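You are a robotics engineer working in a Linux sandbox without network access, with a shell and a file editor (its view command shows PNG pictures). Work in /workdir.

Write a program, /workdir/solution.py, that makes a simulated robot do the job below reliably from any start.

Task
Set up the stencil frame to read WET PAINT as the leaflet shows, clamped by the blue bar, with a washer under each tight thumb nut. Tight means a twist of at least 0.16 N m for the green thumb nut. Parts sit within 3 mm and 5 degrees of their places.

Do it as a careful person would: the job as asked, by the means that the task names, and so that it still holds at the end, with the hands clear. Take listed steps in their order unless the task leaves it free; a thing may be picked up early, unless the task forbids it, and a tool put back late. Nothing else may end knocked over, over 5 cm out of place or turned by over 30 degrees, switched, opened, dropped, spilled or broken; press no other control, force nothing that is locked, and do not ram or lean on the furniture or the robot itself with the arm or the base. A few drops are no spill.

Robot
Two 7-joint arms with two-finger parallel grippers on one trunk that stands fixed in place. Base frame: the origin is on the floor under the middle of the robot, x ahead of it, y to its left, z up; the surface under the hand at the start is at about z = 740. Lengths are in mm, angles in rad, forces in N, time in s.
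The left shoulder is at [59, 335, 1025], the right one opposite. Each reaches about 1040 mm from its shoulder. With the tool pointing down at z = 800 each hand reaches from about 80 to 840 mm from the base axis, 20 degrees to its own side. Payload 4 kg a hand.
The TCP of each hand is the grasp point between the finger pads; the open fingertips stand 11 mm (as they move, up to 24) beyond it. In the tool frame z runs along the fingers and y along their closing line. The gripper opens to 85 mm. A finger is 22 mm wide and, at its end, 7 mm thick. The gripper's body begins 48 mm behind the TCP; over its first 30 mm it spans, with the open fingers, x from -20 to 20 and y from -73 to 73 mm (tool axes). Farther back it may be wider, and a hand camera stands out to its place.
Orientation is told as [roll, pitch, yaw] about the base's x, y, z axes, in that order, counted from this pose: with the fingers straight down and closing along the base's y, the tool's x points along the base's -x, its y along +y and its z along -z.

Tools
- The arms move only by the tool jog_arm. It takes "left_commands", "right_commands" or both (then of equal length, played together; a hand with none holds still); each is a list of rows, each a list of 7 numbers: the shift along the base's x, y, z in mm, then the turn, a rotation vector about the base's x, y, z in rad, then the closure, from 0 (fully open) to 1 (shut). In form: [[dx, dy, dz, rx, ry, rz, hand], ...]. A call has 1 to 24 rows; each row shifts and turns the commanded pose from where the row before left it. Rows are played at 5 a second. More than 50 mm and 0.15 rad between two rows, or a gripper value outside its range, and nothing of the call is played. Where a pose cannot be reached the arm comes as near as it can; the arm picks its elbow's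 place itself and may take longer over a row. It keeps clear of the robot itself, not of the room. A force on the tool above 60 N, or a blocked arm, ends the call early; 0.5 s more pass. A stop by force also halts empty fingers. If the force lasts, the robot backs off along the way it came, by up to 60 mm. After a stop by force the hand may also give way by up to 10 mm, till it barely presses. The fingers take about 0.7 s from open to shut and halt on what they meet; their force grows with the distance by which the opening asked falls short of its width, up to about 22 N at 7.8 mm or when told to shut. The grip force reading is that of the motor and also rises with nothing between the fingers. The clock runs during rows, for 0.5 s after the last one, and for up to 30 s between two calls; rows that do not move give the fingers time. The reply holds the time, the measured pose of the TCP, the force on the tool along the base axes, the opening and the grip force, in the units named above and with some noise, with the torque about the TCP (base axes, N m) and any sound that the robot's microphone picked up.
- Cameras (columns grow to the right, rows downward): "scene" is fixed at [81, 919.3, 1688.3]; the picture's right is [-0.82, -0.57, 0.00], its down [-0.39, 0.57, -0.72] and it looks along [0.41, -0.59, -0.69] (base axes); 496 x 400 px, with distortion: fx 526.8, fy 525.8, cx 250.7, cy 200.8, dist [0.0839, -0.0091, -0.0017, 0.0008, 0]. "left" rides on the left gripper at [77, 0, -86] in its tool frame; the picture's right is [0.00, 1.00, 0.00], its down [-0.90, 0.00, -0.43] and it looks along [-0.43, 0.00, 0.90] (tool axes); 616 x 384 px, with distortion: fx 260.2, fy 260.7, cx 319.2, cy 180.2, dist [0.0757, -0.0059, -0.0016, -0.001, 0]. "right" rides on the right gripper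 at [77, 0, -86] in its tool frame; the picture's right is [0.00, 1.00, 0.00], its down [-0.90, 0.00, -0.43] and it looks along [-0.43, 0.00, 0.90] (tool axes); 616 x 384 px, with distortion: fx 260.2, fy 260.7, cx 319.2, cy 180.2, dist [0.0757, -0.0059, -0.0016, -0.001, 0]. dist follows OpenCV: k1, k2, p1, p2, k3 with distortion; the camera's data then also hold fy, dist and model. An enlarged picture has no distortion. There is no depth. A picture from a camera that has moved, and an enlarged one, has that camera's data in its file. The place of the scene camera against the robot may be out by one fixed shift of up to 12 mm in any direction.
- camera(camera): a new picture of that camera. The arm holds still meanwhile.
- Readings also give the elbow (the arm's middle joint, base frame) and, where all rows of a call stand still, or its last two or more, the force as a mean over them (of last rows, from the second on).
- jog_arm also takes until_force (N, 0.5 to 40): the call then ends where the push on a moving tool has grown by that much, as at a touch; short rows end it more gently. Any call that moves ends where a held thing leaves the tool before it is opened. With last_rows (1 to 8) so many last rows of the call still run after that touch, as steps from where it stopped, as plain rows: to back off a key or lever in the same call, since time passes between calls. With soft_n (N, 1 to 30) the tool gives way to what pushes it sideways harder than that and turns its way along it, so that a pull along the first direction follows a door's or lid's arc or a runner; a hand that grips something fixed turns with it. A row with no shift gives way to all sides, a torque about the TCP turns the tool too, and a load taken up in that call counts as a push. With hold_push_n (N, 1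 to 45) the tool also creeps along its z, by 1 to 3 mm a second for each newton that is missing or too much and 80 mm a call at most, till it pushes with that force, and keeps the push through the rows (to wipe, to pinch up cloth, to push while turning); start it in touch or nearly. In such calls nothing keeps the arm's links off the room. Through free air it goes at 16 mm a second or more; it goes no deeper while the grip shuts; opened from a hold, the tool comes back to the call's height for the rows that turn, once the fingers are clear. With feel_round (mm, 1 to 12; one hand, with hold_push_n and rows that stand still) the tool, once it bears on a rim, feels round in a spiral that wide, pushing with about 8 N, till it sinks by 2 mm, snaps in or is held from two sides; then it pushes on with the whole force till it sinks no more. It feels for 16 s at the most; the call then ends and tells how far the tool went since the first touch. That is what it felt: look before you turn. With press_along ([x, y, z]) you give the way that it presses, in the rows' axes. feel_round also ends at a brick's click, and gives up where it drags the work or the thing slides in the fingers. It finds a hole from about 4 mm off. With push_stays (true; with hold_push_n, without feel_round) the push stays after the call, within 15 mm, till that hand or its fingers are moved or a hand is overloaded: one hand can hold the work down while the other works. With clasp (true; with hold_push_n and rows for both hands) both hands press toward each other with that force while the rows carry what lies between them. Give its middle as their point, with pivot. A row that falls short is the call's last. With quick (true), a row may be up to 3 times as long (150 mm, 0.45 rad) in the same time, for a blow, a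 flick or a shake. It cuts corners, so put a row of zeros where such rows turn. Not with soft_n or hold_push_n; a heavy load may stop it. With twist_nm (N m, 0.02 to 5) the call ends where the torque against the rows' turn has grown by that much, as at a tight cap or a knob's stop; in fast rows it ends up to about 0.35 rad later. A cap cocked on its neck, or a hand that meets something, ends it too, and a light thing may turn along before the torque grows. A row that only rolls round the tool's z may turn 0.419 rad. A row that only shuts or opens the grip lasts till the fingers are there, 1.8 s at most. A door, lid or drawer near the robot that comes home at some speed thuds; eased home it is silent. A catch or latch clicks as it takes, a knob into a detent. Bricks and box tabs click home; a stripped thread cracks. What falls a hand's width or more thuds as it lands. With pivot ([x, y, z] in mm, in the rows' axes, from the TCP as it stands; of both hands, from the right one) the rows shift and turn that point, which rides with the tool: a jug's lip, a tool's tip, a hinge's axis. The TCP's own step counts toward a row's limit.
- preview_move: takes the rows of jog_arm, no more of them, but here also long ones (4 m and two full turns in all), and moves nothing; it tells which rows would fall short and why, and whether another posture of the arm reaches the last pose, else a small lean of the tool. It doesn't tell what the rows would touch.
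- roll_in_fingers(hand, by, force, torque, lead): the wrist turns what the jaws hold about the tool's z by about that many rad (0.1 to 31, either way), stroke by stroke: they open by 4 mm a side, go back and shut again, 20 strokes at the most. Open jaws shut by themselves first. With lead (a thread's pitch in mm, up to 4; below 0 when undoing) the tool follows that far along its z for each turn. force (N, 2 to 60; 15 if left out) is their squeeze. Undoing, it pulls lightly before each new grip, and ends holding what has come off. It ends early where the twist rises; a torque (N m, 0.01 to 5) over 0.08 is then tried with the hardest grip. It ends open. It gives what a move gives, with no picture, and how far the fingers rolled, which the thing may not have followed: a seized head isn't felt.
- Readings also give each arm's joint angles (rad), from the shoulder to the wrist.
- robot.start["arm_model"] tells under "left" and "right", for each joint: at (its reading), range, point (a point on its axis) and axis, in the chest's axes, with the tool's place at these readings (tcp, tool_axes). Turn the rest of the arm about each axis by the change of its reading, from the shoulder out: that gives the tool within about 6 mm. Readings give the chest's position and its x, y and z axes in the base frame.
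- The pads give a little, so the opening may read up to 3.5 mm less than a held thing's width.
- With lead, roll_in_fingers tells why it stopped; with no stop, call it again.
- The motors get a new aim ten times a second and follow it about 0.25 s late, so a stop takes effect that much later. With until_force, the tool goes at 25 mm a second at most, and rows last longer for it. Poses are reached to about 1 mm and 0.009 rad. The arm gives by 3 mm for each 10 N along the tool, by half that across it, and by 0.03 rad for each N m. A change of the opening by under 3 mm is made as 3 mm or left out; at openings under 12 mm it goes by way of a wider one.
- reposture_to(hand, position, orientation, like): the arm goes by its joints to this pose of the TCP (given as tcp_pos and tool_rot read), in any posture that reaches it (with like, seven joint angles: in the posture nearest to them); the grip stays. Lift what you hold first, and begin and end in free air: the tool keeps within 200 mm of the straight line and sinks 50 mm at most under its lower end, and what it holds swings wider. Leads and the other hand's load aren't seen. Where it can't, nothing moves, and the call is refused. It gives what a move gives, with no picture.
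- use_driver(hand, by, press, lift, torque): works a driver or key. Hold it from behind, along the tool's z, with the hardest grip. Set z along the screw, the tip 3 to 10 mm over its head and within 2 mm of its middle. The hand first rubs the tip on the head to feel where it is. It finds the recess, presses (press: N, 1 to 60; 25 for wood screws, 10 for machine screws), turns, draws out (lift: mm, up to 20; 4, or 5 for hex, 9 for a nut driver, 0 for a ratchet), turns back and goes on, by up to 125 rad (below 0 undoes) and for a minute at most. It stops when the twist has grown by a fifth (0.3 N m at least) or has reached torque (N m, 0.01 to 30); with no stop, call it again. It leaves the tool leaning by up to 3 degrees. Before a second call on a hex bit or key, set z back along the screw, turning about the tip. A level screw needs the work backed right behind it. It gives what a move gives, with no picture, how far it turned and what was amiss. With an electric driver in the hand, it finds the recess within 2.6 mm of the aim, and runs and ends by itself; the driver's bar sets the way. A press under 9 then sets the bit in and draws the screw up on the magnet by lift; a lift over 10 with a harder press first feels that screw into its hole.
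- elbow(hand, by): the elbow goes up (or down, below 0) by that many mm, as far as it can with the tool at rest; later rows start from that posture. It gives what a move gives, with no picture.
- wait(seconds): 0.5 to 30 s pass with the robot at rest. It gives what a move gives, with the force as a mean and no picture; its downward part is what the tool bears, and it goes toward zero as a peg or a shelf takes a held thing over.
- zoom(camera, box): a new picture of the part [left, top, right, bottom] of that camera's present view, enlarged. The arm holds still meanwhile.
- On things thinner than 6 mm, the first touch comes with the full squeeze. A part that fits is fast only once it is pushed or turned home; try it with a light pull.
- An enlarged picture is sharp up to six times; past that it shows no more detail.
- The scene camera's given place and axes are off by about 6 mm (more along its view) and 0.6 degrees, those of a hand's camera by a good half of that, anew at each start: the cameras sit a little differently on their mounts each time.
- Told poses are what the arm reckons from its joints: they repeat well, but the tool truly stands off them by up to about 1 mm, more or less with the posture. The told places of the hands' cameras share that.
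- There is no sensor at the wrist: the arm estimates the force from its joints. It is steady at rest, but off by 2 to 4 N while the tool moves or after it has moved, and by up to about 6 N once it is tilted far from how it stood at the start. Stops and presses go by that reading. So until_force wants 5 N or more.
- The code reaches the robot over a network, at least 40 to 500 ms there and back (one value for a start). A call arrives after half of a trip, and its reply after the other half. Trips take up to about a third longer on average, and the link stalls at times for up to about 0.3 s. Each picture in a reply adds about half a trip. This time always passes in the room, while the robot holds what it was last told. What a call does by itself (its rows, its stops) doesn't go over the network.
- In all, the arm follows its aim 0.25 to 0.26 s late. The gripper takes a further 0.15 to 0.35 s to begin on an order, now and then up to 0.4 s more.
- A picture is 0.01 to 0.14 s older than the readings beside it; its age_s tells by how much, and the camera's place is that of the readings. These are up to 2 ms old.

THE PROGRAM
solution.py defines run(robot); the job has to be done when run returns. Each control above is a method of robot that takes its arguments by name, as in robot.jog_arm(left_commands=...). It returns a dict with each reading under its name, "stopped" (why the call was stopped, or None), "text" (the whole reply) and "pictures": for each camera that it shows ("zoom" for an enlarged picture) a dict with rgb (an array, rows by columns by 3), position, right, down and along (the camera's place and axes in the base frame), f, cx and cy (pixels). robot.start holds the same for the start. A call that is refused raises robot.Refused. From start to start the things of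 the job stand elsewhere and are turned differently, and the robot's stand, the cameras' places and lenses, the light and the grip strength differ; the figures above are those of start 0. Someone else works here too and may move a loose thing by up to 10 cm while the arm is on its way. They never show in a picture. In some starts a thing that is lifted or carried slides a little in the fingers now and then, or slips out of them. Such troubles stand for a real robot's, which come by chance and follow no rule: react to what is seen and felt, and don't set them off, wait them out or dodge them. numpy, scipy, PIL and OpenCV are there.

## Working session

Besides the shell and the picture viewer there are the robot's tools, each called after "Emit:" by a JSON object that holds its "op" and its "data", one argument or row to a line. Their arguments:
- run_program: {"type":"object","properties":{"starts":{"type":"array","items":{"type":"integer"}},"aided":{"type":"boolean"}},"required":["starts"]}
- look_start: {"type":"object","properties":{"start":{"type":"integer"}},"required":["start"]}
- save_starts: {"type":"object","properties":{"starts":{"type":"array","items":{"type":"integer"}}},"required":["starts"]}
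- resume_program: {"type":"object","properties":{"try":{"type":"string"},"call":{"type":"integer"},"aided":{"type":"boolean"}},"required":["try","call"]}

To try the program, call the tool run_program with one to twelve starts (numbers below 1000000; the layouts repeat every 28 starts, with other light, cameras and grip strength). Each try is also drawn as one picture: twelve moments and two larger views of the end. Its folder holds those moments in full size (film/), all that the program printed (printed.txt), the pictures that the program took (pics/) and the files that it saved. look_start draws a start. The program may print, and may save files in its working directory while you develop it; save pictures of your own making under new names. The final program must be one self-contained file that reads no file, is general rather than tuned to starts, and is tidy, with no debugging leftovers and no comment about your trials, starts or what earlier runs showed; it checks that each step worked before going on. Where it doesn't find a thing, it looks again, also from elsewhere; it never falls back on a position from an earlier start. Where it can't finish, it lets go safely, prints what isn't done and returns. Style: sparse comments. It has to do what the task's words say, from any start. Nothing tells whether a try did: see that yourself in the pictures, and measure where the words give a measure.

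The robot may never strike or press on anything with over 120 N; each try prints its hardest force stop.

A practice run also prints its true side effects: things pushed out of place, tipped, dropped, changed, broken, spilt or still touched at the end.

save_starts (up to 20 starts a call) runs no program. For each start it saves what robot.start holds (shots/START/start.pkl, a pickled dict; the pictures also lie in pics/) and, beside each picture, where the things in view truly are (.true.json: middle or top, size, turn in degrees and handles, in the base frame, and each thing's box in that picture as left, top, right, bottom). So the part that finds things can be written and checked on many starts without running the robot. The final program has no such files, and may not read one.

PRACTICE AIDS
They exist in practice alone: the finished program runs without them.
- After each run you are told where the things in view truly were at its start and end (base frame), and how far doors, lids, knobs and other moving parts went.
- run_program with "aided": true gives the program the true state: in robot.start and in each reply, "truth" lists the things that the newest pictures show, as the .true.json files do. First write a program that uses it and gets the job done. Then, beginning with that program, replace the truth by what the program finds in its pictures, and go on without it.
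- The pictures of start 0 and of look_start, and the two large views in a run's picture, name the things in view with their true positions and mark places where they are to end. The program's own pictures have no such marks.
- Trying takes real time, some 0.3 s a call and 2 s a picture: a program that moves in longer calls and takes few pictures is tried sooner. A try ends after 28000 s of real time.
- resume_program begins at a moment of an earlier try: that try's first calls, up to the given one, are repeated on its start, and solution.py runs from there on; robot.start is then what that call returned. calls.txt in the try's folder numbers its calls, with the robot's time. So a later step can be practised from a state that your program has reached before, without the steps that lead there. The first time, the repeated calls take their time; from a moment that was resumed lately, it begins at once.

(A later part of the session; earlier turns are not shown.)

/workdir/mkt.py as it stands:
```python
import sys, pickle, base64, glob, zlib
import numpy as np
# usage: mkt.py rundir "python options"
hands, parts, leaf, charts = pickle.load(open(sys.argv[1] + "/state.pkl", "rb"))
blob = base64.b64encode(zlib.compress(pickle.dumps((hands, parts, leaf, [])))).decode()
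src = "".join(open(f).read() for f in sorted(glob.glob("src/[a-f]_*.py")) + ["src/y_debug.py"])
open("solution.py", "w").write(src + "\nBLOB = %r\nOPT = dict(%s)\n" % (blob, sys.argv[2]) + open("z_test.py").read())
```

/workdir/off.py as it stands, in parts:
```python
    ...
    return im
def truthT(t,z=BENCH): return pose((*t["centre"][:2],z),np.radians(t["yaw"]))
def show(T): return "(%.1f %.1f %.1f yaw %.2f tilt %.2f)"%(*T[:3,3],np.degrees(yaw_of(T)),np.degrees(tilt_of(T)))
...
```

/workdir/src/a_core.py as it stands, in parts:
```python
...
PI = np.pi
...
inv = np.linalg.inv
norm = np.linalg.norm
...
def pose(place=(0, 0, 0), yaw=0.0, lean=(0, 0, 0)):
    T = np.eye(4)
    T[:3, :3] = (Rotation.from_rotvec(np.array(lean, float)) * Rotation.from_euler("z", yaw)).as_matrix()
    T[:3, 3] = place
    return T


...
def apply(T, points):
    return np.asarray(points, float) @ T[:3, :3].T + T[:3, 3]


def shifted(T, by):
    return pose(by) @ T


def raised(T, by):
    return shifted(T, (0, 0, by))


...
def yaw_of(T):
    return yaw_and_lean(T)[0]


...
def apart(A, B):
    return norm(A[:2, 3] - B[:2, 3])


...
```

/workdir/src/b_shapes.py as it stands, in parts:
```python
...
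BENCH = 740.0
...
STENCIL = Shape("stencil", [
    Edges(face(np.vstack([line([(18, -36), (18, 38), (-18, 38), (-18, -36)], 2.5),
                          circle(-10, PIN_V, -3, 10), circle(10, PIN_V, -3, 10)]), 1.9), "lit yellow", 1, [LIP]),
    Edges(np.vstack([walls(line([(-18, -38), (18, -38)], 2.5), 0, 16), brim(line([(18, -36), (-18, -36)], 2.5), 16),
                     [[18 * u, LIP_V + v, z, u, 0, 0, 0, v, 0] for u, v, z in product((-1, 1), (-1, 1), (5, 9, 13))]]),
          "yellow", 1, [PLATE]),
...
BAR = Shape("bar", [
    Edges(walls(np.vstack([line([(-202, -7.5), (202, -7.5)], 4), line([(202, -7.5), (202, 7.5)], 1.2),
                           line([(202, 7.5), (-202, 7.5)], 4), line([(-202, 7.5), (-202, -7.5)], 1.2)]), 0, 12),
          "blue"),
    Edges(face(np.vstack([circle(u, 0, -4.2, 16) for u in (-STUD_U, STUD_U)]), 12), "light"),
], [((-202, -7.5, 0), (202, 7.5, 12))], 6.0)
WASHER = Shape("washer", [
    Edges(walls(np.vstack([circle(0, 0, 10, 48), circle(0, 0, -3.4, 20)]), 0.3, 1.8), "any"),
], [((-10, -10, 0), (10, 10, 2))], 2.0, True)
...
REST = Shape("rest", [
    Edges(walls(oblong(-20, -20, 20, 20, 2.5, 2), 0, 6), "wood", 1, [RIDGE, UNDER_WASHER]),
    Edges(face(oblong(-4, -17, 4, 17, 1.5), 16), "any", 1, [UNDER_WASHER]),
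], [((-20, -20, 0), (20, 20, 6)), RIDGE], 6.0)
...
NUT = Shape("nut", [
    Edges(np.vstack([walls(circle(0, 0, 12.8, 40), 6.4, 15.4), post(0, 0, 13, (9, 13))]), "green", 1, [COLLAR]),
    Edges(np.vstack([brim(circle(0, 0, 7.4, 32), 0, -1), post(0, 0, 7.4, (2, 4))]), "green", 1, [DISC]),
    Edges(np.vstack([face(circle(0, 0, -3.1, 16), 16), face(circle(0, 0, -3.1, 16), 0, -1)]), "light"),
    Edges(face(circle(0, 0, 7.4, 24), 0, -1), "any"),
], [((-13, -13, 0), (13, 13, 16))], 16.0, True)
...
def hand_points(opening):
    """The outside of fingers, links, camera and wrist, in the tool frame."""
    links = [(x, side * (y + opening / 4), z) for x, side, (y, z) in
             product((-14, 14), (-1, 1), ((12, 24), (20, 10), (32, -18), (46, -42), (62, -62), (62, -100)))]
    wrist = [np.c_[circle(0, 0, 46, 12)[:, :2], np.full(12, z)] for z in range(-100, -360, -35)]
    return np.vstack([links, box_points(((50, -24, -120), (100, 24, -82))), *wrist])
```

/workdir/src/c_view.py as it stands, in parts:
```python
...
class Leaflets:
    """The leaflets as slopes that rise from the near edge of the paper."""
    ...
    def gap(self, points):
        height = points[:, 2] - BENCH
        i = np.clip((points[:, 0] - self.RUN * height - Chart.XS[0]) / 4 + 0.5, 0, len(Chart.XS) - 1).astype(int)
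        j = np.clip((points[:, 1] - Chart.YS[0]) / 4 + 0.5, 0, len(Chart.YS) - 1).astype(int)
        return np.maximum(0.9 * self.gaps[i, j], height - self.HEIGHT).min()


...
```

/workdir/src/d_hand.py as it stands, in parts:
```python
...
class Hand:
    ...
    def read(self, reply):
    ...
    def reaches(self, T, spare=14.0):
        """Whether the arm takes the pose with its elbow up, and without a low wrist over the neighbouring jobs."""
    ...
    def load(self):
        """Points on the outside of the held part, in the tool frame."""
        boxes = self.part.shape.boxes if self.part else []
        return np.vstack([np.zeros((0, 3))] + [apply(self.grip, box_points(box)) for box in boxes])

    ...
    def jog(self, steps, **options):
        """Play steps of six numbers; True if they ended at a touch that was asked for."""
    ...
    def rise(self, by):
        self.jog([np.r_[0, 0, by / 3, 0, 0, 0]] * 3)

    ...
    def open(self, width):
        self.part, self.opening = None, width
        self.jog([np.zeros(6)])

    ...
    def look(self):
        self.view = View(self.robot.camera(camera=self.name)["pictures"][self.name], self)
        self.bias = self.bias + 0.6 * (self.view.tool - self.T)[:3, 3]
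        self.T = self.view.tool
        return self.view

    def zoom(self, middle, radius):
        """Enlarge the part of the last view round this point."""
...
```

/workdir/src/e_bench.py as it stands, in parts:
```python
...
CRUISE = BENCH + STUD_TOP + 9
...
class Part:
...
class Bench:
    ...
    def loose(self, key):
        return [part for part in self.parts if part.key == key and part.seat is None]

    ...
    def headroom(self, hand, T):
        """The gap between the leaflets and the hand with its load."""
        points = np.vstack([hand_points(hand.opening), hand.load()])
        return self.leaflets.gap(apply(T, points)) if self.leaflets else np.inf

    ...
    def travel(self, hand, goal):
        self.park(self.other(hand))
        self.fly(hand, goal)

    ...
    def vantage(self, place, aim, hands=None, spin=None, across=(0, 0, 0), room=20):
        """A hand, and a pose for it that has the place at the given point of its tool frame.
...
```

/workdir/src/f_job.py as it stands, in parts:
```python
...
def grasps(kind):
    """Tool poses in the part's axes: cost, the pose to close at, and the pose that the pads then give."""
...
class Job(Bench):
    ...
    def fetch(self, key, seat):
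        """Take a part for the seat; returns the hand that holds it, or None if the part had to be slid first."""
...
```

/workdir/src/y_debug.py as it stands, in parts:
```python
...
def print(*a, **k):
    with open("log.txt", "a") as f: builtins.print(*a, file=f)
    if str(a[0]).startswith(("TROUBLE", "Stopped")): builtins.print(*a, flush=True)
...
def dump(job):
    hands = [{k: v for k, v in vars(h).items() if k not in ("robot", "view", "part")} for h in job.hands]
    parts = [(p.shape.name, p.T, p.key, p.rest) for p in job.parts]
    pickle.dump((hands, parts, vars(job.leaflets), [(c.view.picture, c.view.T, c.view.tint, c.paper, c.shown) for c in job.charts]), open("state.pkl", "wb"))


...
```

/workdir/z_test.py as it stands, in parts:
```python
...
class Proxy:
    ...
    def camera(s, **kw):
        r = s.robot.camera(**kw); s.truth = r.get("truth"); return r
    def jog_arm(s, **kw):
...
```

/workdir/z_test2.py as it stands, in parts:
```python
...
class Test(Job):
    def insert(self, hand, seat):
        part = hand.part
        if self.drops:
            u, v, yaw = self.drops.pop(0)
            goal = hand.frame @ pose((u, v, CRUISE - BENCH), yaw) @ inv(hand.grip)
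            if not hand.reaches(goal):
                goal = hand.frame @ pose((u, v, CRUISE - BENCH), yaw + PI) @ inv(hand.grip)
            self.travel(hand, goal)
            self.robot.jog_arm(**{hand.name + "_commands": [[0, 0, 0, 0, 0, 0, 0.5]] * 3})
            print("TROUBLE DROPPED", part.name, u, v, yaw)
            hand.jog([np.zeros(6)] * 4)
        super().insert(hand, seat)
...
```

View /tmp/a.jpg

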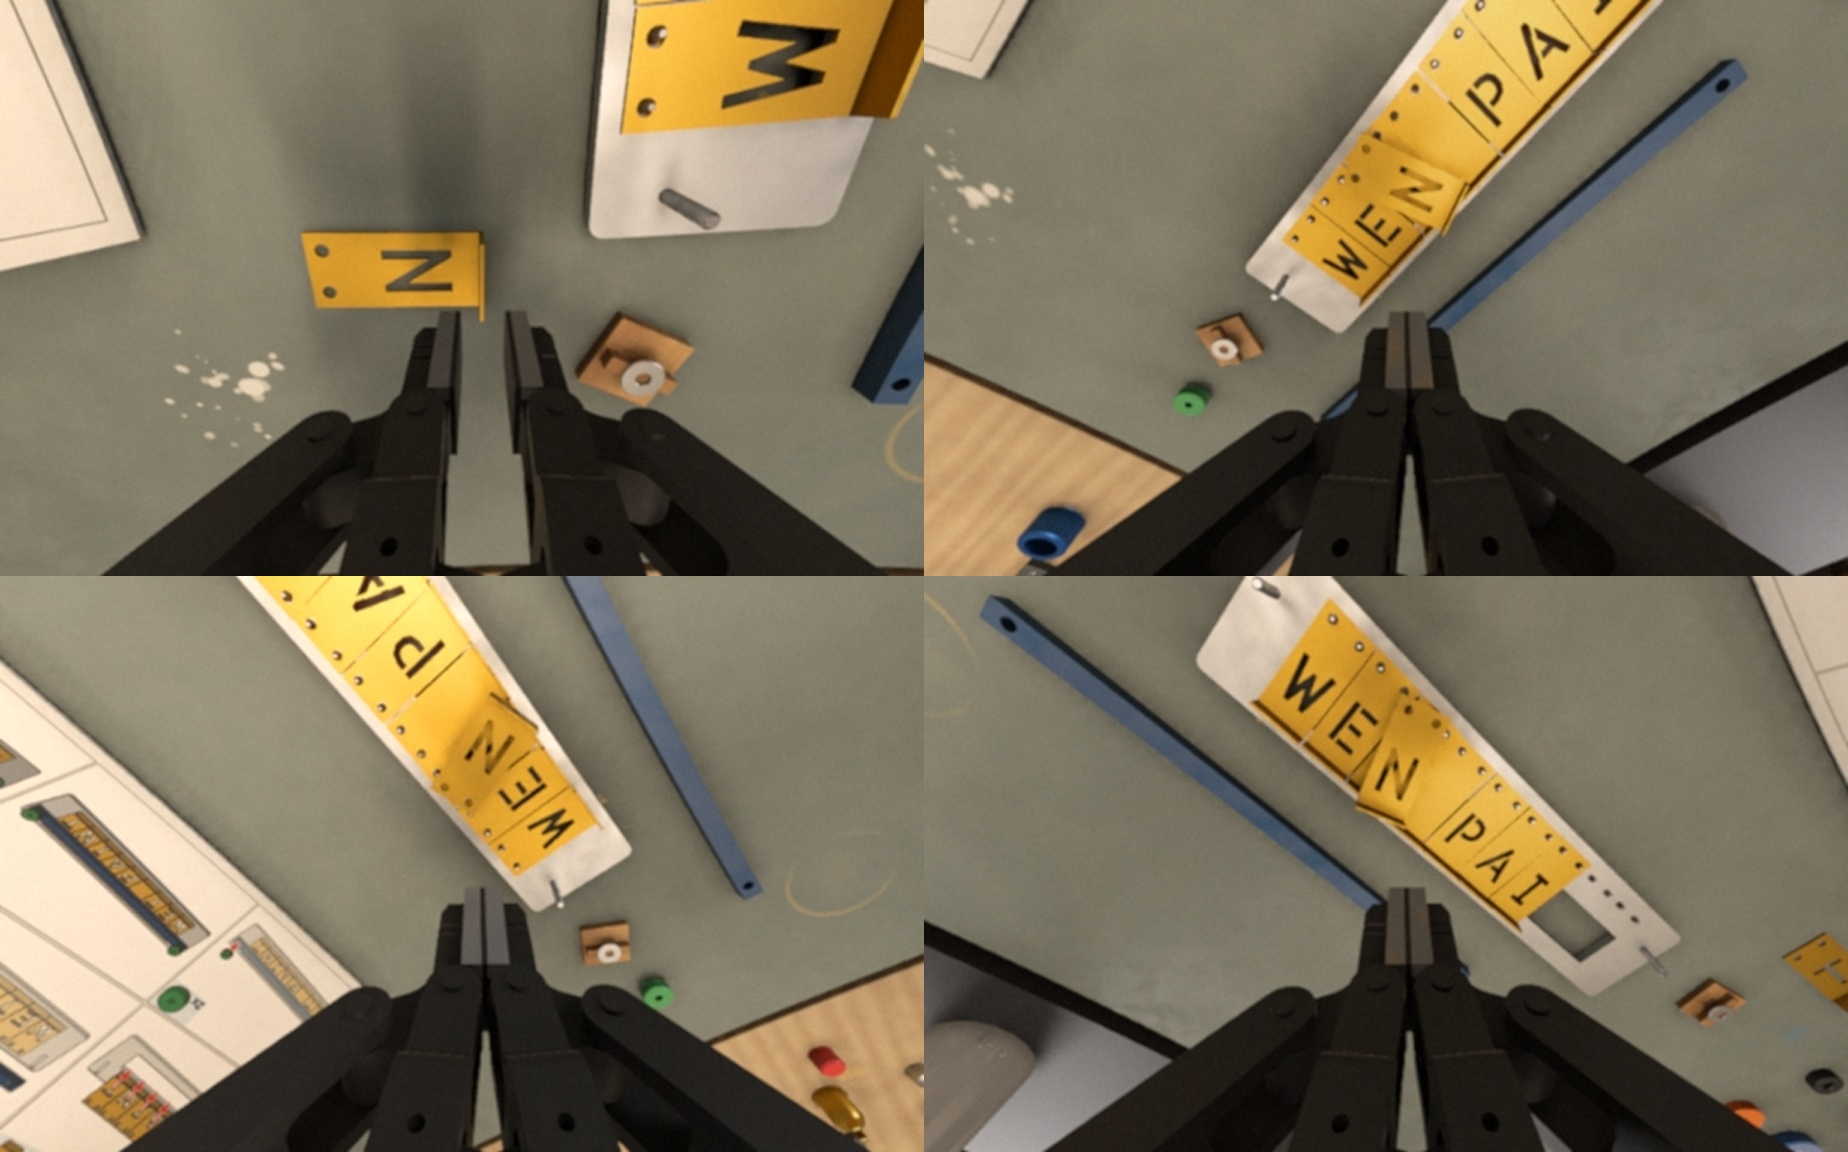

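```bash
cd /workdir && for f in runs/0{34,35,36,37,38,44,45,46}_start*/printed.txt; do grep -H -A6 "HELD.*stencil width 0.0" $f | grep -v TROUBLE | grep "HELD\|examine l stencil\|examine r stencil\|PLAN\|seated" | sed 's/stopped in \(row [0-9]*\).*/\1/; s/runs.//; s/.printed.txt.//' | cut -c1-150; done
```

```text
034_start0HELD T stencil width 0.0 of 2.0 at [617.  -68.4 793.5] before [ 741.5 -166.5  791.1] row 5
034_start0PLAN T stencil (695.2 -124.4 739.1 | 0.04 0.38 -93.59) (-1, 'right', '(0.0 -37.0 28.8 | 0.00 0.00 180.00)')
034_start0HELD T stencil width 0.0 of 2.0 at [ 694.8 -123.8  793.1] before [ 694.  -124.2  750.7] row 4
034_start0PLAN T stencil (689.5 -124.9 739.2 | 0.11 0.32 -88.68) (2, 'right', '(0.0 -37.0 28.8 | 0.00 0.00 180.00)')
034_start8HELD E stencil width 0.0 of 1.9 at [733.  360.6 793.1] before [732.7 360.8 751.6] row 4
034_start8PLAN E stencil (729.2 360.3 739.6 | -0.01 0.19 -85.80) (-2, 'left', '(0.0 -37.0 28.8 | 0.00 0.00 180.00)')
034_start8HELD T stencil width 0.0 of 1.9 at [736.2 -68.5 751.1] before [736.6 -67.9 739.3] None
034_start8PLAN T stencil (736.3 -67.5 739.1 | 0.30 0.10 -111.57) (-2, 'right', '(0.0 -37.0 28.8 | 0.00 0.00 180.00)')
044_start13HELD P stencil width 0.0 of 2.1 at [635.7 248.2 792. ] before [689.5 387.2 791.3] row 4
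044_start13  #69 examine l stencil q1.00 s0.69 (661.7 339.3 739.6 | -0.07 -0.08 101.13)
044_start13PLAN P stencil (661.7 339.3 739.6 | -0.07 -0.08 101.13) (-1, 'left', '(0.0 -37.0 28.8 | 0.00 0.00 180.00)')
044_start13  #70 examine l stencil q0.96 s1.00 (720.2 388.2 739.3 | 0.01 -0.00 101.88)
044_start13PLAN P stencil (720.2 388.2 739.3 | 0.01 -0.00 101.88) (5, 'left', '(0.0 -37.0 28.8 | 0.00 0.00 180.00)')
045_start14HELD blank stencil width 0.0 of 1.9 at [673.8 157.4 792. ] before [674.3 157.5 751.7] row 4
045_start14  #56 examine l stencil q0.98 s1.00 (672.8 156.9 740.1 | -0.07 -0.07 -74.57)
045_start14PLAN blank stencil (672.8 156.9 740.1 | -0.07 -0.07 -74.57) (6, 'left', '(0.0 -37.0 28.8 | 0.00 0.00 0.00)')
045_start14  #57 examine l stencil q0.97 s0.95 (672.9 156.9 739.6 | 0.15 0.15 -74.57)
045_start14HELD T stencil width 0.0 of 1.9 at [626.  -70.3 791.6] before [ 670.7 -157.4  792.8] row 6
045_start14  #113 examine r stencil q1.00 s1.00 (636.0 -117.3 740.1 | 0.06 -0.10 -24.21)
045_start14PLAN T stencil (636.0 -117.3 740.1 | 0.06 -0.10 -24.21) (-1, 'right', '(0.0 -37.0 28.8 | 0.00 0.00 180.00)')
045_start14  #114 examine r stencil q0.95 s0.96 (635.8 -117.7 740.1 | -0.03 -0.29 -24.19)
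046_start34HELD W stencil width 0.0 of 2.0 at [552.6 225.6 792. ] before [ 660.6 -104.8  792.4] row 10
046_start34  #27 seated l stencil q0.35 s0.75 (1.6 1.0 3.7 | 5.50 -0.05 2.17)
046_start34  #28 examine l stencil q0.95 s1.00 (554.0 218.8 753.4 | -1.24 -6.27 -86.91)
046_start34PLAN W stencil (554.0 218.8 753.4 | -1.24 -6.27 -86.91) (13, 'left', '(0.0 -37.0 28.8 | 0.00 0.00 180.00)')
046_start36HELD T stencil width 0.0 of 1.9 at [736.5 -69.8 791.7] before [737.1 -69.8 753. ] row 3
046_start36  #111 examine r stencil q1.00 s1.00 (732.5 -68.0 740.1 | 0.02 0.08 -110.04)
046_start36PLAN T stencil (732.5 -68.0 740.1 | 0.02 0.08 -110.04) (5, 'right', '(0.0 -37.0 28.8 | 0.00 0.00 0.00)')
046_start36  #112 examine r stencil q0.98 s0.95 (732.1 -67.5 740.0 | 0.01 -0.08 -110.32)
046_start39HELD A stencil width 0.0 of 2.0 at [608.2 128.2 792.5] before [ 723.6 -101.2  792.2] row 7
046_start39  #79 seated r stencil q0.00 s0.00 (0.0 0.0 0.0 | -0.00 0.00 -0.00)
046_start39  #80 examine r stencil q0.95 s1.00 (647.3 54.4 755.0 | -1.78 -1.49 -94.92)
046_start39  #81 examine r stencil q0.96 s1.00 (647.3 54.5 755.0 | -1.79 -1.64 -94.90)
046_start39PLAN A stencil (647.3 54.5 755.0 | -1.79 -1.64 -94.90) (-1, 'right', '(0.0 -37.0 28.8 | 0.00 0.00 180.00)')
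046_start39HELD I stencil width 0.0 of 2.0 at [750.5 218.7 792.4] before [750.6 218.8 752.5] row 3
046_start39  #94 examine l stencil q0.97 s1.00 (728.4 219.6 740.0 | -0.13 -0.26 -79.68)
046_start39PLAN I stencil (728.4 219.6 740.0 | -0.13 -0.26 -79.68) (-3, 'left', '(0.0 -37.0 28.8 | 0.00 0.00 180.00)')
046_start39  #95 examine l stencil q0.94 s0.95 (728.2 219.5 740.2 | -0.32 -0.26 -79.71)
046_start41HELD T stencil width 0.0 of 2.0 at [ 626.9 -297.8  752.2] before [ 626.4 -297.1  740. ] row 3
046_start41  #111 examine r stencil q0.96 s1.00 (626.5 -296.4 740.0 | 0.06 -0.06 -105.07)
046_start41PLAN T stencil (626.5 -296.4 740.0 | 0.06 -0.06 -105.07) (120, 'right', '(0.0 -37.0 28.8 | 0.00 0.00 180.00)')
046_start41  #112 examine r stencil q0.98 s0.96 (626.9 -296.3 739.4 | -0.12 0.19 -105.00)
046_start41HELD T stencil width 0.0 of 2.0 at [ 450.2 -230.3  792.1] before [ 627.5 -297.3  792.5] row 6
046_start41  #113 examine r stencil q0.98 s1.00 (531.1 -264.0 739.2 | 0.10 0.35 -98.43)
046_start41PLAN T stencil (531.1 -264.0 739.2 | 0.10 0.35 -98.43) (35, 'left', '(2.3 -37.0 30.5 | 0.00 -11.46 0.00)')
046_start41  #115 examine l stencil q0.97 s1.00 (531.5 -263.5 739.6 | -0.08 0.19 -98.26)
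046_start48HELD T stencil width 0.0 of 2.0 at [691.7  47.4 792.6] before [691.3  46.9 752.9] row 3
046_start48  #47 examine l stencil q0.99 s1.00 (691.7 48.0 740.1 | -0.00 -0.37 -71.24)
046_start48PLAN T stencil (691.7 48.0 740.1 | -0.00 -0.37 -71.24) (4, 'right', '(0.0 -37.0 28.8 | 0.00 0.00 180.00)')
046_start48  #48 examine r stencil q0.94 s0.96 (690.2 48.4 740.1 | -0.20 -0.39 -71.62)
046_start48HELD A stencil width 0.0 of 2.0 at [ 685.9 -108.1  792.2] before [ 685.9 -108.7  752.4] row 3
046_start48  #82 examine r stencil q0.96 s1.00 (684.6 -106.1 739.6 | 0.06 0.18 -87.07)
046_start48PLAN A stencil (684.6 -106.1 739.6 | 0.06 0.18 -87.07) (5, 'right', '(0.0 -37.0 28.8 | 0.00 0.00 0.00)')
046_start48  #83 examine r stencil q0.98 s0.96 (684.5 -106.5 739.6 | 0.26 -0.14 -86.90)
046_start48HELD I stencil width 0.0 of 2.0 at [693.2 184.7 792.9] before [693.1 185.  752.8] row 3
046_start48  #95 examine l stencil q0.97 s1.00 (693.4 185.6 740.3 | 0.01 -0.06 -89.47)
046_start48PLAN I stencil (693.4 185.6 740.3 | 0.01 -0.06 -89.47) (7, 'left', '(0.0 -37.0 28.8 | 0.00 0.00 0.00)')
046_start48  #96 examine l stencil q0.96 s0.96 (693.1 186.2 740.0 | 0.22 -0.21 -89.28)
046_start56HELD A stencil width 0.0 of 1.9 at [683.1 -98.2 793.9] before [682.1 -98.8 751.7] row 4
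046_start56  #79 examine r stencil q1.00 s1.00 (682.1 -100.3 739.5 | 0.11 0.12 -85.00)
046_start56PLAN A stencil (682.1 -100.3 739.5 | 0.11 0.12 -85.00) (5, 'right', '(0.0 -37.0 28.8 | 0.00 0.00 0.00)')
046_start56  #80 examine r stencil q0.98 s0.96 (681.8 -100.3 739.9 | 0.16 0.01 -85.04)
```

```bash
cd /workdir && python - <<'EOF'
import re
for s in (42,44,45,46,47):
    rows=[l.split() for l in open(f"runs/046_start{s}/calls.txt") if l[0].isdigit()]
    seq="".join(r[-1][0] for r in rows); n0=int(rows[0][0])
    print(s,[m.end()-1+n0 for m in re.finditer("cjcjjc(?=j)",seq)][:12])
EOF
cat > z_test3.py <<'EOF'
import base64, zlib
def pack(v): return (v.picture, v.T, v.tool, v.tint, v.fingers)
def run(robot):
    hands, parts, leaf, _ = pickle.loads(zlib.decompress(base64.b64decode(BLOB)))
    def init(self, robot, name):
        vars(self).update(hands[name == "right"]); self.part = self.view = None; self.robot = robot
    Hand.__init__ = init
    job = Job(robot)
    reply = robot.wait(seconds=0.5)
    for h in job.hands: h.read(reply); h.opening = 0.0
    SH = {"rest": REST, "stencil": STENCIL, "bar": BAR, "washer": WASHER, "nut": NUT}
    job.parts = [Part(SH[n], T, key if n == "stencil" else None, rest) for n, T, key, rest in parts]
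    job.leaflets = Leaflets.__new__(Leaflets); vars(job.leaflets).update(leaf)
    for key, seat in job.steps[:OPT["done"]]:
        part = min(job.loose(key), key=lambda p: apart(p.T, job.hands[0].frame @ seat)); part.seat = seat; part.T = job.hands[0].frame @ seat
    rng = np.random.default_rng(OPT["seed"])
    dropped = []
    for k, (key, seat) in enumerate(job.steps[OPT["done"]:8]):
        hand = job.fetch(key, seat); part = hand.part
        if k < 2:
            base = hand.frame @ pose(((-135, -20)[k], 0, 0)); d = (rng.uniform(-12, 12), rng.uniform(-25, 45))
        else:
            base = job.loose("T")[0].T; d = (rng.uniform(-22, 22), rng.uniform(-35, 35))
        yaw = rng.normal(0, 0.15) if rng.random() < 0.5 else rng.uniform(-PI, PI)
        at = base @ pose((*d, 0), yaw); at = pose((*at[:2, 3], CRUISE), yaw_of(at))
        for extra in (0, PI, PI / 2, -PI / 2):
            goal = at @ pose(yaw=extra) @ inv(hand.grip)
            if hand.reaches(goal): break
        way = apply(pose(yaw=rng.uniform(0, 2 * PI)), (0, 1, 0)) * (0.4, 1, 0) * rng.choice([0, 14])
        job.travel(hand, shifted(goal, -2.5 * way))
        robot.jog_arm(**{hand.name + "_commands": [[*map(float, way), 0, 0, 0, 0.6]] * 4})
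        job.parts.remove(part); hand.part = None; hand.opening = 0.0
        hand.jog([np.zeros(6)]); hand.rise(30)
        dropped.append((key, at))
    out = []
    for key, at in dropped:
        views = []
        for spin in (None, 1.0, 4.2):
            off = np.r_[rng.uniform(-40, 40, 2), 0]
            hand, T = job.vantage(np.r_[at[:2, 3], BENCH] + off, (15, 0, 200), spin=spin)
            job.travel(hand, T)
            views.append((hand.name, pack(hand.look()), pack(hand.zoom(np.r_[at[:2, 3], BENCH + 15] + off / 3, 75))))
        truth = robot.camera(camera=hand.name)["truth"]
        t = min([t for t in truth if "stencil" in t["name"] and "frame" not in t["name"] and all(norm(np.array(t["centre"][:2]) - apply(p.T, (0, 0, 8))[:2]) > 3.5 or abs(t["centre"][2] - p.T[2, 3] - 8) > 2 for p in job.parts)], key=lambda t: norm(np.array(t["centre"][:2]) - at[:2, 3]))
        guess = Part(STENCIL, pose((*t["centre"][:2], t["centre"][2] - 8), np.radians([v for k, v in t.items() if "turn" in k or "yaw" in k][0])), key)
        close = None
        for g in (0, 1):
            T = raised(guess.T @ [x for x in grasps("stencil") if x[0] == 0][g][1], 45)
            hs = [h for h in job.hands if h.reaches(T) and job.leaflets.gap(apply(T, hand_points(14))) > 5]
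            if hs:
                hand = hs[0]; hand.opening = 14.0; job.travel(hand, T); close = (hand.name, pack(hand.look())); hand.opening = 0.0
                break
        print("TROUBLE case", repr(key), t)
        out.append(dict(key=key, at=at, truth=t, guess=guess.T, views=views, close=close, frames=[h.frame for h in job.hands],
                        known=[(p.shape.name, p.T, p.key, p.rest, p.seat) for p in job.parts]))
    pickle.dump(out, open("heap.pkl", "wb"))
EOF
sed 's/z_test.py/z_test3.py/' mkt.py > mkt3.py; python mkt3.py runs/046_start42 "done=5, seed=1"; python -c "
import json,glob
print(json.load(open(sorted(glob.glob('shots/*/pics/*left.true.json'))[0])))" | cut -c1-700
```

```text
42 [86, 112, 146, 168, 192, 220, 246, 272, 299]
44 [78, 108, 128, 164, 186, 212, 243, 278, 308]
45 [81, 114, 138, 168, 190, 216, 253, 279, 309]
46 [78, 106, 130, 161, 185, 212, 241, 266, 288]
47 [73, 103, 131, 162, 188, 214, 241, 268, 300]
{'time_s': 0.0, 'things': [{'name': 'stencil frame', 'centre': [566.0, 131.0, 761.0], 'size': [412.0, 92.0, 43.0], 'yaw': -94.0, 'tilt': 0, 'foot_top_z': [740.0, 783.0], 'box': [112, 120, 396, 195]}, {'name': 'letter stencil', 'centre': [684.0, -20.0, 748.0], 'size': [36.0, 76.0, 16.0], 'yaw': -97.0, 'tilt': 0, 'foot_top_z': [740.0, 756.0], 'box': [164, 201, 195, 240]}, {'name': 'letter stencil', 'centre': [683.0, 238.0, 748.0], 'size': [36.0, 76.0, 16.0], 'yaw': -83.0, 'tilt': 0, 'foot_top_z': [740.0, 756.0], 'box': [315, 201, 340, 238]}, {'name': 'letter stencil', 'centre': [743.0, -167.0, 748.0], 'size': [36.0, 76.0, 16.0], 'yaw': -96.0, 'tilt': 0, 'foot_top_z': [740.0, 756.0], 'box': [81
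```

Emit:
{"op": "resume_program", "data": {
  "try": "runs/046_start42",
  "call": 192,
  "aided": true
}}

```text
start 42: the program crashed; ended at 274 s after 35 calls; force stops 0; side effects: st plate7 is still touched; picture: runs/048_start42/film.png
truly, at the start (base frame, mm): stencil frame middle [552.0, 171.0, 761.0], turned -89.0 degrees; letter stencil middle [670.0, 18.0, 748.0], turned -81.0 degrees; letter stencil middle [685.0, 314.0, 748.0], turned -77.0 degrees; letter stencil middle [672.0, -156.0, 748.0], turned 5.0 degrees; blank stencil middle [675.0, 158.0, 748.0], turned -75.0 degrees; letter stencil middle [658.0, 545.0, 748.0], turned 114.0 degrees; letter stencil middle [684.0, -52.0, 748.0], turned -100.0 degrees; letter stencil middle [676.0, 237.0, 748.0], turned -92.0 degrees; letter stencil middle [673.0, 395.0, 748.0], turned -91.0 degrees; letter stencil middle [662.0, 95.0, 748.0], turned -89.0 degrees; blue clamp bar middle [444.0, 265.0, 746.0], turned -90.0 degrees; steel washer middle [564.0, 446.0, 757.0], turned 63.0 degrees; steel washer middle [582.0, -123.0, 757.0], turned 102.0 degrees; green thumb nut middle [554.0, 517.0, 748.0], turned 120.0 degrees; green thumb nut middle [440.0, -8.0, 748.0], turned -173.0 degrees; washer rest middle [582.0, -123.0, 748.0], turned -78.0 degrees
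truly, at the end (base frame, mm): stencil frame middle [552.0, 171.0, 761.0], turned -89.0 degrees; letter stencil middle [548.0, 320.0, 759.0], turned -89.0 degrees; letter stencil middle [549.0, 283.0, 759.0], turned -88.0 degrees; letter stencil middle [672.0, -156.0, 748.0], turned 5.0 degrees; blank stencil middle [550.0, 209.0, 759.0], turned -88.0 degrees; letter stencil middle [551.0, 171.0, 759.0], turned -89.0 degrees; letter stencil middle [601.0, 313.0, 760.0], turned -97.0 degrees; letter stencil middle [555.0, 183.0, 764.0], turned 102.0 degrees; letter stencil middle [676.0, -120.0, 800.0], turned -154.0 degrees; letter stencil middle [550.0, 245.0, 759.0], turned -89.0 degrees; blue clamp bar middle [444.0, 265.0, 746.0], turned -90.0 degrees; steel washer middle [564.0, 446.0, 757.0], turned 63.0 degrees; steel washer middle [582.0, -123.0, 757.0], turned 102.0 degrees; green thumb nut middle [554.0, 517.0, 748.0], turned 120.0 degrees; green thumb nut middle [440.0, -8.0, 748.0], turned -173.0 degrees; washer rest middle [582.0, -123.0, 748.0], turned -78.0 degrees
Traceback (most recent call last):
  File "solution.py", line 1712, in run
    job.travel(hand, shifted(goal, -2.5 * way))
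    ~~~~~~~~~~^^^^^^^^^^^^^^^^^^^^^^^^^^^^^^^^^
  File "solution.py", line 812, in travel
    self.fly(hand, goal)
    ~~~~~~~~^^^^^^^^^^^^
  File "solution.py", line 822, in fly
    self.cross(hand, goal)
    ~~~~~~~~~~^^^^^^^^^^^^
  File "solution.py", line 838, in cross
    hand.move(stop, *((25, 0.08) if long_load else ()))
    ~~~~~~~~~^^^^^^^^^^^^^^^^^^^^^^^^^^^^^^^^^^^^^^^^^^
  File "solution.py", line 656, in move
    raise Trouble("the %s arm can't reach the pose" % self.name)
<run_path>.Trouble: the left arm can't reach the pose
```

```bash
cd /workdir && python - <<'EOF'
s=open("z_test3.py").read()
s=s.replace('''    for k, (key, seat) in enumerate(job.steps[OPT["done"]:8]):
        hand = job.fetch(key, seat); part = hand.part
''','''    for k, key in enumerate(OPT["order"][:3]):
        hand = job.fetch(key, job.steps[(0, 3, 0)[k]][1])
        if hand is None: continue
        part = hand.part
''').replace('job.loose("T")[0].T','job.loose(OPT["order"][3])[0].T').replace("if hand.reaches(goal): break","if hand.reaches(goal, 40) and job.headroom(hand, goal) > 10: break")
s=s.replace('''np.radians([v for k, v in t.items() if "turn" in k or "yaw" in k][0])''','np.radians(t["yaw"])')
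open("z_test3.py","w").write(s)
EOF
python mkt3.py runs/046_start42 "done=5, seed=1, order='ATIN'"
```

```text
(no output)
```

Emit:
{"op": "resume_program", "data": {
  "try": "runs/046_start42",
  "call": 192,
  "aided": true
}}

```text
start 42: the program ran to its end; ended at 333 s after 77 calls; force stops 0; side effects: none; picture: runs/049_start42/film.png
truly, at the start (base frame, mm): stencil frame middle [552.0, 171.0, 761.0], turned -89.0 degrees; letter stencil middle [670.0, 18.0, 748.0], turned -81.0 degrees; letter stencil middle [685.0, 314.0, 748.0], turned -77.0 degrees; letter stencil middle [672.0, -156.0, 748.0], turned 5.0 degrees; blank stencil middle [675.0, 158.0, 748.0], turned -75.0 degrees; letter stencil middle [658.0, 545.0, 748.0], turned 114.0 degrees; letter stencil middle [684.0, -52.0, 748.0], turned -100.0 degrees; letter stencil middle [676.0, 237.0, 748.0], turned -92.0 degrees; letter stencil middle [673.0, 395.0, 748.0], turned -91.0 degrees; letter stencil middle [662.0, 95.0, 748.0], turned -89.0 degrees; blue clamp bar middle [444.0, 265.0, 746.0], turned -90.0 degrees; steel washer middle [564.0, 446.0, 757.0], turned 63.0 degrees; steel washer middle [582.0, -123.0, 757.0], turned 102.0 degrees; green thumb nut middle [554.0, 517.0, 748.0], turned 120.0 degrees; green thumb nut middle [440.0, -8.0, 748.0], turned -173.0 degrees; washer rest middle [582.0, -123.0, 748.0], turned -78.0 degrees
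truly, at the end (base frame, mm): stencil frame middle [552.0, 171.0, 761.0], turned -89.0 degrees; letter stencil middle [548.0, 320.0, 759.0], turned -89.0 degrees; letter stencil middle [549.0, 283.0, 759.0], turned -88.0 degrees; letter stencil middle [556.0, 183.0, 764.0], turned -79.0 degrees; blank stencil middle [550.0, 209.0, 759.0], turned -89.0 degrees; letter stencil middle [551.0, 171.0, 759.0], turned -89.0 degrees; letter stencil middle [603.0, 313.0, 759.0], turned -97.0 degrees; letter stencil middle [664.0, 399.0, 750.0], turned 17.0 degrees; letter stencil middle [673.0, 395.0, 748.0], turned -91.0 degrees; letter stencil middle [550.0, 245.0, 759.0], turned -89.0 degrees; blue clamp bar middle [444.0, 265.0, 746.0], turned -90.0 degrees; steel washer middle [564.0, 446.0, 757.0], turned 63.0 degrees; green thumb nut middle [554.0, 517.0, 748.0], turned 120.0 degrees; green thumb nut middle [440.0, -8.0, 748.0], turned -173.0 degrees; washer rest middle [564.0, 446.0, 748.0], turned -117.0 degrees; stencil leaflet middle [853.0, 160.0, 873.0], turned -94.0 degrees
TROUBLE case 'A' {'name': 'letter stencil', 'centre': [603.0, 313.0, 759.0], 'size': [36.0, 76.0, 16.0], 'yaw': -97.0, 'tilt': 18, 'foot_top_z': [740.0, 779.0]}
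TROUBLE case 'T' {'name': 'letter stencil', 'centre': [556.0, 183.0, 764.0], 'size': [36.0, 76.0, 16.0], 'yaw': -79.0, 'tilt': 5, 'foot_top_z': [753.0, 775.0]}
TROUBLE case 'I' {'name': 'letter stencil', 'centre': [664.0, 399.0, 750.0], 'size': [36.0, 76.0, 16.0], 'yaw': 17.0, 'tilt': 0, 'foot_top_z': [742.0, 758.0]}
```

```bash
cd /workdir && python mkt3.py runs/046_start42 "done=5, seed=2, order='NATI'.replace('T','I',1)[:2]+'TI' if 0 else 'NTAI'"
```

```text
(no output)
```

Emit:
{"op": "resume_program", "data": {
  "try": "runs/046_start42",
  "call": 192,
  "aided": true
}}

```text
start 42: the program ran to its end; ended at 334 s after 77 calls; force stops 0; side effects: none; picture: runs/050_start42/film.png
truly, at the start (base frame, mm): stencil frame middle [552.0, 171.0, 761.0], turned -89.0 degrees; letter stencil middle [670.0, 18.0, 748.0], turned -81.0 degrees; letter stencil middle [685.0, 314.0, 748.0], turned -77.0 degrees; letter stencil middle [672.0, -156.0, 748.0], turned 5.0 degrees; blank stencil middle [675.0, 158.0, 748.0], turned -75.0 degrees; letter stencil middle [658.0, 545.0, 748.0], turned 114.0 degrees; letter stencil middle [684.0, -52.0, 748.0], turned -100.0 degrees; letter stencil middle [676.0, 237.0, 748.0], turned -92.0 degrees; letter stencil middle [673.0, 395.0, 748.0], turned -91.0 degrees; letter stencil middle [662.0, 95.0, 748.0], turned -89.0 degrees; blue clamp bar middle [444.0, 265.0, 746.0], turned -90.0 degrees; steel washer middle [564.0, 446.0, 757.0], turned 63.0 degrees; steel washer middle [582.0, -123.0, 757.0], turned 102.0 degrees; green thumb nut middle [554.0, 517.0, 748.0], turned 120.0 degrees; green thumb nut middle [440.0, -8.0, 748.0], turned -173.0 degrees; washer rest middle [582.0,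 -123.0, 748.0], turned -78.0 degrees
truly, at the end (base frame, mm): stencil frame middle [552.0, 171.0, 761.0], turned -89.0 degrees; letter stencil middle [548.0, 320.0, 759.0], turned -89.0 degrees; letter stencil middle [550.0, 283.0, 759.0], turned -88.0 degrees; letter stencil middle [528.0, 216.0, 771.0], turned -95.0 degrees; blank stencil middle [550.0, 209.0, 759.0], turned -88.0 degrees; letter stencil middle [551.0, 171.0, 759.0], turned -89.0 degrees; letter stencil middle [670.0, 261.0, 750.0], turned -118.0 degrees; letter stencil middle [676.0, 237.0, 748.0], turned -92.0 degrees; letter stencil middle [539.0, 322.0, 768.0], turned 162.0 degrees; letter stencil middle [550.0, 245.0, 759.0], turned -89.0 degrees; blue clamp bar middle [444.0, 265.0, 746.0], turned -90.0 degrees; steel washer middle [564.0, 446.0, 757.0], turned 63.0 degrees; steel washer middle [582.0, -123.0, 757.0], turned 102.0 degrees; green thumb nut middle [554.0, 517.0, 748.0], turned 120.0 degrees; green thumb nut middle [440.0, -8.0, 748.0], turned -173.0 degrees; washer rest middle [564.0, 446.0, 748.0], turned -117.0 degrees
TROUBLE case 'N' {'name': 'letter stencil', 'centre': [539.0, 322.0, 768.0], 'size': [36.0, 76.0, 16.0], 'yaw': 162.0, 'tilt': 14, 'foot_top_z': [751.0, 785.0]}
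TROUBLE case 'T' {'name': 'letter stencil', 'centre': [528.0, 216.0, 771.0], 'size': [36.0, 76.0, 16.0], 'yaw': -95.0, 'tilt': 16, 'foot_top_z': [753.0, 790.0]}
TROUBLE case 'A' {'name': 'letter stencil', 'centre': [670.0, 261.0, 750.0], 'size': [36.0, 76.0, 16.0], 'yaw': -118.0, 'tilt': 3, 'foot_top_z': [740.0, 759.0]}
```

```bash
cd /workdir && python mkt3.py runs/046_start45 "done=5, seed=3, order='ATNI'"
```

```text
(no output)
```

Emit:
{"op": "resume_program", "data": {
  "try": "runs/046_start45",
  "call": 190,
  "aided": true
}}

```text
start 45: the program ran to its end; ended at 371 s after 78 calls; force stops 0; side effects: none; picture: runs/051_start45/film.png
truly, at the start (base frame, mm): stencil frame middle [556.0, 58.0, 761.0], turned -89.0 degrees; letter stencil middle [694.0, -73.0, 748.0], turned -86.0 degrees; letter stencil middle [685.0, 195.0, 748.0], turned -76.0 degrees; letter stencil middle [672.0, -260.0, 748.0], turned -49.0 degrees; blank stencil middle [668.0, 66.0, 748.0], turned -95.0 degrees; letter stencil middle [676.0, 429.0, 748.0], turned 20.0 degrees; letter stencil middle [684.0, -137.0, 748.0], turned -101.0 degrees; letter stencil middle [701.0, 131.0, 748.0], turned -90.0 degrees; letter stencil middle [672.0, 260.0, 748.0], turned -86.0 degrees; letter stencil middle [677.0, -1.0, 748.0], turned -93.0 degrees; blue clamp bar middle [434.0, 63.0, 746.0], turned -79.0 degrees; steel washer middle [547.0, 345.0, 757.0], turned 74.0 degrees; steel washer middle [564.0, -256.0, 757.0], turned 105.0 degrees; green thumb nut middle [482.0, 379.0, 748.0], turned -139.0 degrees; green thumb nut middle [601.0, -194.0, 748.0], turned 180.0 degrees; orange end disc middle [520.0, -390.0, 745.0], turned 90.0 degrees
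truly, at the end (base frame, mm): stencil frame middle [556.0, 58.0, 761.0], turned -89.0 degrees; letter stencil middle [553.0, 206.0, 759.0], turned -89.0 degrees; letter stencil middle [553.0, 169.0, 759.0], turned -89.0 degrees; letter stencil middle [541.0, 73.0, 770.0], turned 135.0 degrees; blank stencil middle [555.0, 95.0, 759.0], turned -89.0 degrees; letter stencil middle [555.0, 57.0, 759.0], turned -89.0 degrees; letter stencil middle [549.0, 196.0, 769.0], turned -48.0 degrees; letter stencil middle [701.0, 131.0, 748.0], turned -90.0 degrees; letter stencil middle [697.0, 111.0, 750.0], turned -5.0 degrees; letter stencil middle [554.0, 132.0, 759.0], turned -89.0 degrees; blue clamp bar middle [434.0, 63.0, 746.0], turned -79.0 degrees; steel washer middle [547.0, 345.0, 757.0], turned 74.0 degrees; green thumb nut middle [482.0, 379.0, 748.0], turned -139.0 degrees; green thumb nut middle [601.0, -194.0, 748.0], turned 180.0 degrees; stencil leaflet middle [858.0, 67.0, 873.0], turned -91.0 degrees; washer rest middle [547.0, 345.0, 748.0], turned -106.0 degrees
TROUBLE case 'A' {'name': 'letter stencil', 'centre': [549.0, 196.0, 769.0], 'size': [36.0, 76.0, 16.0], 'yaw': -48.0, 'tilt': 11, 'foot_top_z': [753.0, 784.0]}
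TROUBLE case 'T' {'name': 'letter stencil', 'centre': [541.0, 73.0, 770.0], 'size': [36.0, 76.0, 16.0], 'yaw': 135.0, 'tilt': 13, 'foot_top_z': [753.0, 787.0]}
TROUBLE case 'N' {'name': 'letter stencil', 'centre': [697.0, 111.0, 750.0], 'size': [36.0, 76.0, 16.0], 'yaw': -5.0, 'tilt': 3, 'foot_top_z': [740.0, 760.0]}
```

```bash
cd /workdir && python mkt3.py runs/046_start45 "done=5, seed=4, order='NTAI'"
```

```text
(no output)
```

Emit:
{"op": "resume_program", "data": {
  "try": "runs/046_start45",
  "call": 190,
  "aided": true
}}

```text
start 45: the program crashed; ended at 304 s after 37 calls; force stops 0; side effects: st plate5 is still touched; picture: runs/052_start45/film.png
truly, at the start (base frame, mm): stencil frame middle [556.0, 58.0, 761.0], turned -89.0 degrees; letter stencil middle [694.0, -73.0, 748.0], turned -86.0 degrees; letter stencil middle [685.0, 195.0, 748.0], turned -76.0 degrees; letter stencil middle [672.0, -260.0, 748.0], turned -49.0 degrees; blank stencil middle [668.0, 66.0, 748.0], turned -95.0 degrees; letter stencil middle [676.0, 429.0, 748.0], turned 20.0 degrees; letter stencil middle [684.0, -137.0, 748.0], turned -101.0 degrees; letter stencil middle [701.0, 131.0, 748.0], turned -90.0 degrees; letter stencil middle [672.0, 260.0, 748.0], turned -86.0 degrees; letter stencil middle [677.0, -1.0, 748.0], turned -93.0 degrees; blue clamp bar middle [434.0, 63.0, 746.0], turned -79.0 degrees; steel washer middle [547.0, 345.0, 757.0], turned 74.0 degrees; steel washer middle [564.0, -256.0, 757.0], turned 105.0 degrees; green thumb nut middle [482.0, 379.0, 748.0], turned -139.0 degrees; green thumb nut middle [601.0, -194.0, 748.0], turned 180.0 degrees; orange end disc middle [520.0, -390.0, 745.0], turned 90.0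 degrees
truly, at the end (base frame, mm): stencil frame middle [556.0, 58.0, 761.0], turned -89.0 degrees; letter stencil middle [553.0, 206.0, 759.0], turned -89.0 degrees; letter stencil middle [553.0, 169.0, 759.0], turned -89.0 degrees; letter stencil middle [546.0, 70.0, 770.0], turned -62.0 degrees; blank stencil middle [555.0, 96.0, 759.0], turned -89.0 degrees; letter stencil middle [555.0, 57.0, 759.0], turned -89.0 degrees; letter stencil middle [704.0, 64.0, 800.0], turned -38.0 degrees; letter stencil middle [701.0, 131.0, 748.0], turned -90.0 degrees; letter stencil middle [566.0, 181.0, 765.0], turned 123.0 degrees; letter stencil middle [554.0, 132.0, 759.0], turned -89.0 degrees; blue clamp bar middle [434.0, 63.0, 746.0], turned -79.0 degrees; steel washer middle [547.0, 345.0, 757.0], turned 74.0 degrees; steel washer middle [564.0, -256.0, 757.0], turned 105.0 degrees; green thumb nut middle [482.0, 379.0, 748.0], turned -139.0 degrees; green thumb nut middle [601.0, -194.0, 748.0], turned 180.0 degrees; stencil leaflet middle [858.0, 67.0, 873.0], turned -91.0 degrees
Traceback (most recent call last):
  File "solution.py", line 1714, in run
    job.travel(hand, shifted(goal, -2.5 * way))
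    ~~~~~~~~~~^^^^^^^^^^^^^^^^^^^^^^^^^^^^^^^^^
  File "solution.py", line 812, in travel
    self.fly(hand, goal)
    ~~~~~~~~^^^^^^^^^^^^
  File "solution.py", line 822, in fly
    self.cross(hand, goal)
    ~~~~~~~~~~^^^^^^^^^^^^
  File "solution.py", line 838, in cross
    hand.move(stop, *((25, 0.08) if long_load else ()))
    ~~~~~~~~~^^^^^^^^^^^^^^^^^^^^^^^^^^^^^^^^^^^^^^^^^^
  File "solution.py", line 656, in move
    raise Trouble("the %s arm can't reach the pose" % self.name)
<run_path>.Trouble: the right arm can't reach the pose
```

```bash
cd /workdir && python mkt3.py runs/046_start46 "done=5, seed=5, order='ATNI'"
```

```text
(no output)
```

Emit:
{"op": "resume_program", "data": {
  "try": "runs/046_start46",
  "call": 185,
  "aided": true
}}

```text
start 46: the program ran to its end; ended at 391 s after 81 calls; force stops 0; side effects: none; picture: runs/053_start46/film.png
truly, at the start (base frame, mm): stencil frame middle [553.0, 186.0, 761.0], turned -88.0 degrees; letter stencil middle [688.0, 70.0, 748.0], turned -93.0 degrees; letter stencil middle [692.0, 355.0, 748.0], turned -100.0 degrees; letter stencil middle [751.0, -148.0, 748.0], turned -142.0 degrees; blank stencil middle [697.0, 221.0, 748.0], turned -92.0 degrees; letter stencil middle [682.0, 571.0, 748.0], turned -79.0 degrees; letter stencil middle [672.0, -6.0, 748.0], turned -78.0 degrees; letter stencil middle [680.0, 292.0, 748.0], turned -87.0 degrees; letter stencil middle [734.0, 440.0, 748.0], turned -79.0 degrees; letter stencil middle [664.0, 147.0, 748.0], turned -96.0 degrees; blue clamp bar middle [411.0, 100.0, 746.0], turned -104.0 degrees; steel washer middle [592.0, 456.0, 757.0], turned 110.0 degrees; steel washer middle [611.0, -97.0, 757.0],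 turned 71.0 degrees; green thumb nut middle [424.0, 421.0, 748.0], turned 118.0 degrees; green thumb nut middle [426.0, -155.0, 748.0], turned -84.0 degrees; washer rest middle [611.0, -97.0, 748.0], turned -109.0 degrees
truly, at the end (base frame, mm): stencil frame middle [553.0, 186.0, 761.0], turned -88.0 degrees; letter stencil middle [547.0, 335.0, 759.0], turned -88.0 degrees; letter stencil middle [548.0, 297.0, 759.0], turned -88.0 degrees; letter stencil middle [532.0, 208.0, 771.0], turned -75.0 degrees; blank stencil middle [551.0, 224.0, 759.0], turned -88.0 degrees; letter stencil middle [553.0, 186.0, 759.0], turned -88.0 degrees; letter stencil middle [607.0, 318.0, 754.0], turned 2.0 degrees; letter stencil middle [680.0, 291.0, 748.0], turned -87.0 degrees; letter stencil middle [679.0, 305.0, 750.0], turned 30.0 degrees; letter stencil middle [550.0, 260.0, 759.0], turned -88.0 degrees; blue clamp bar middle [411.0, 100.0, 746.0], turned -104.0 degrees; steel washer middle [592.0, 456.0, 757.0], turned 110.0 degrees; steel washer middle [611.0, -97.0, 757.0], turned 71.0 degrees; green thumb nut middle [424.0, 421.0, 748.0], turned 118.0 degrees; green thumb nut middle [426.0, -155.0, 748.0], turned -84.0 degrees; stencil leaflet middle [849.0, 139.0, 873.0], turned -89.0 degrees
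TROUBLE case 'A' {'name': 'letter stencil', 'centre': [607.0, 318.0, 754.0], 'size': [36.0, 76.0, 16.0], 'yaw': 2.0, 'tilt': 22, 'foot_top_z': [740.0, 768.0]}
TROUBLE case 'T' {'name': 'letter stencil', 'centre': [532.0, 208.0, 771.0], 'size': [36.0, 76.0, 16.0], 'yaw': -75.0, 'tilt': 14, 'foot_top_z': [753.0, 789.0]}
TROUBLE case 'N' {'name': 'letter stencil', 'centre': [679.0, 305.0, 750.0], 'size': [36.0, 76.0, 16.0], 'yaw': 30.0, 'tilt': 0, 'foot_top_z': [742.0, 758.0]}
```

```bash
cd /workdir && python mkt3.py runs/046_start46 "done=5, seed=6, order='NTAI'"
```

```text
(no output)
```

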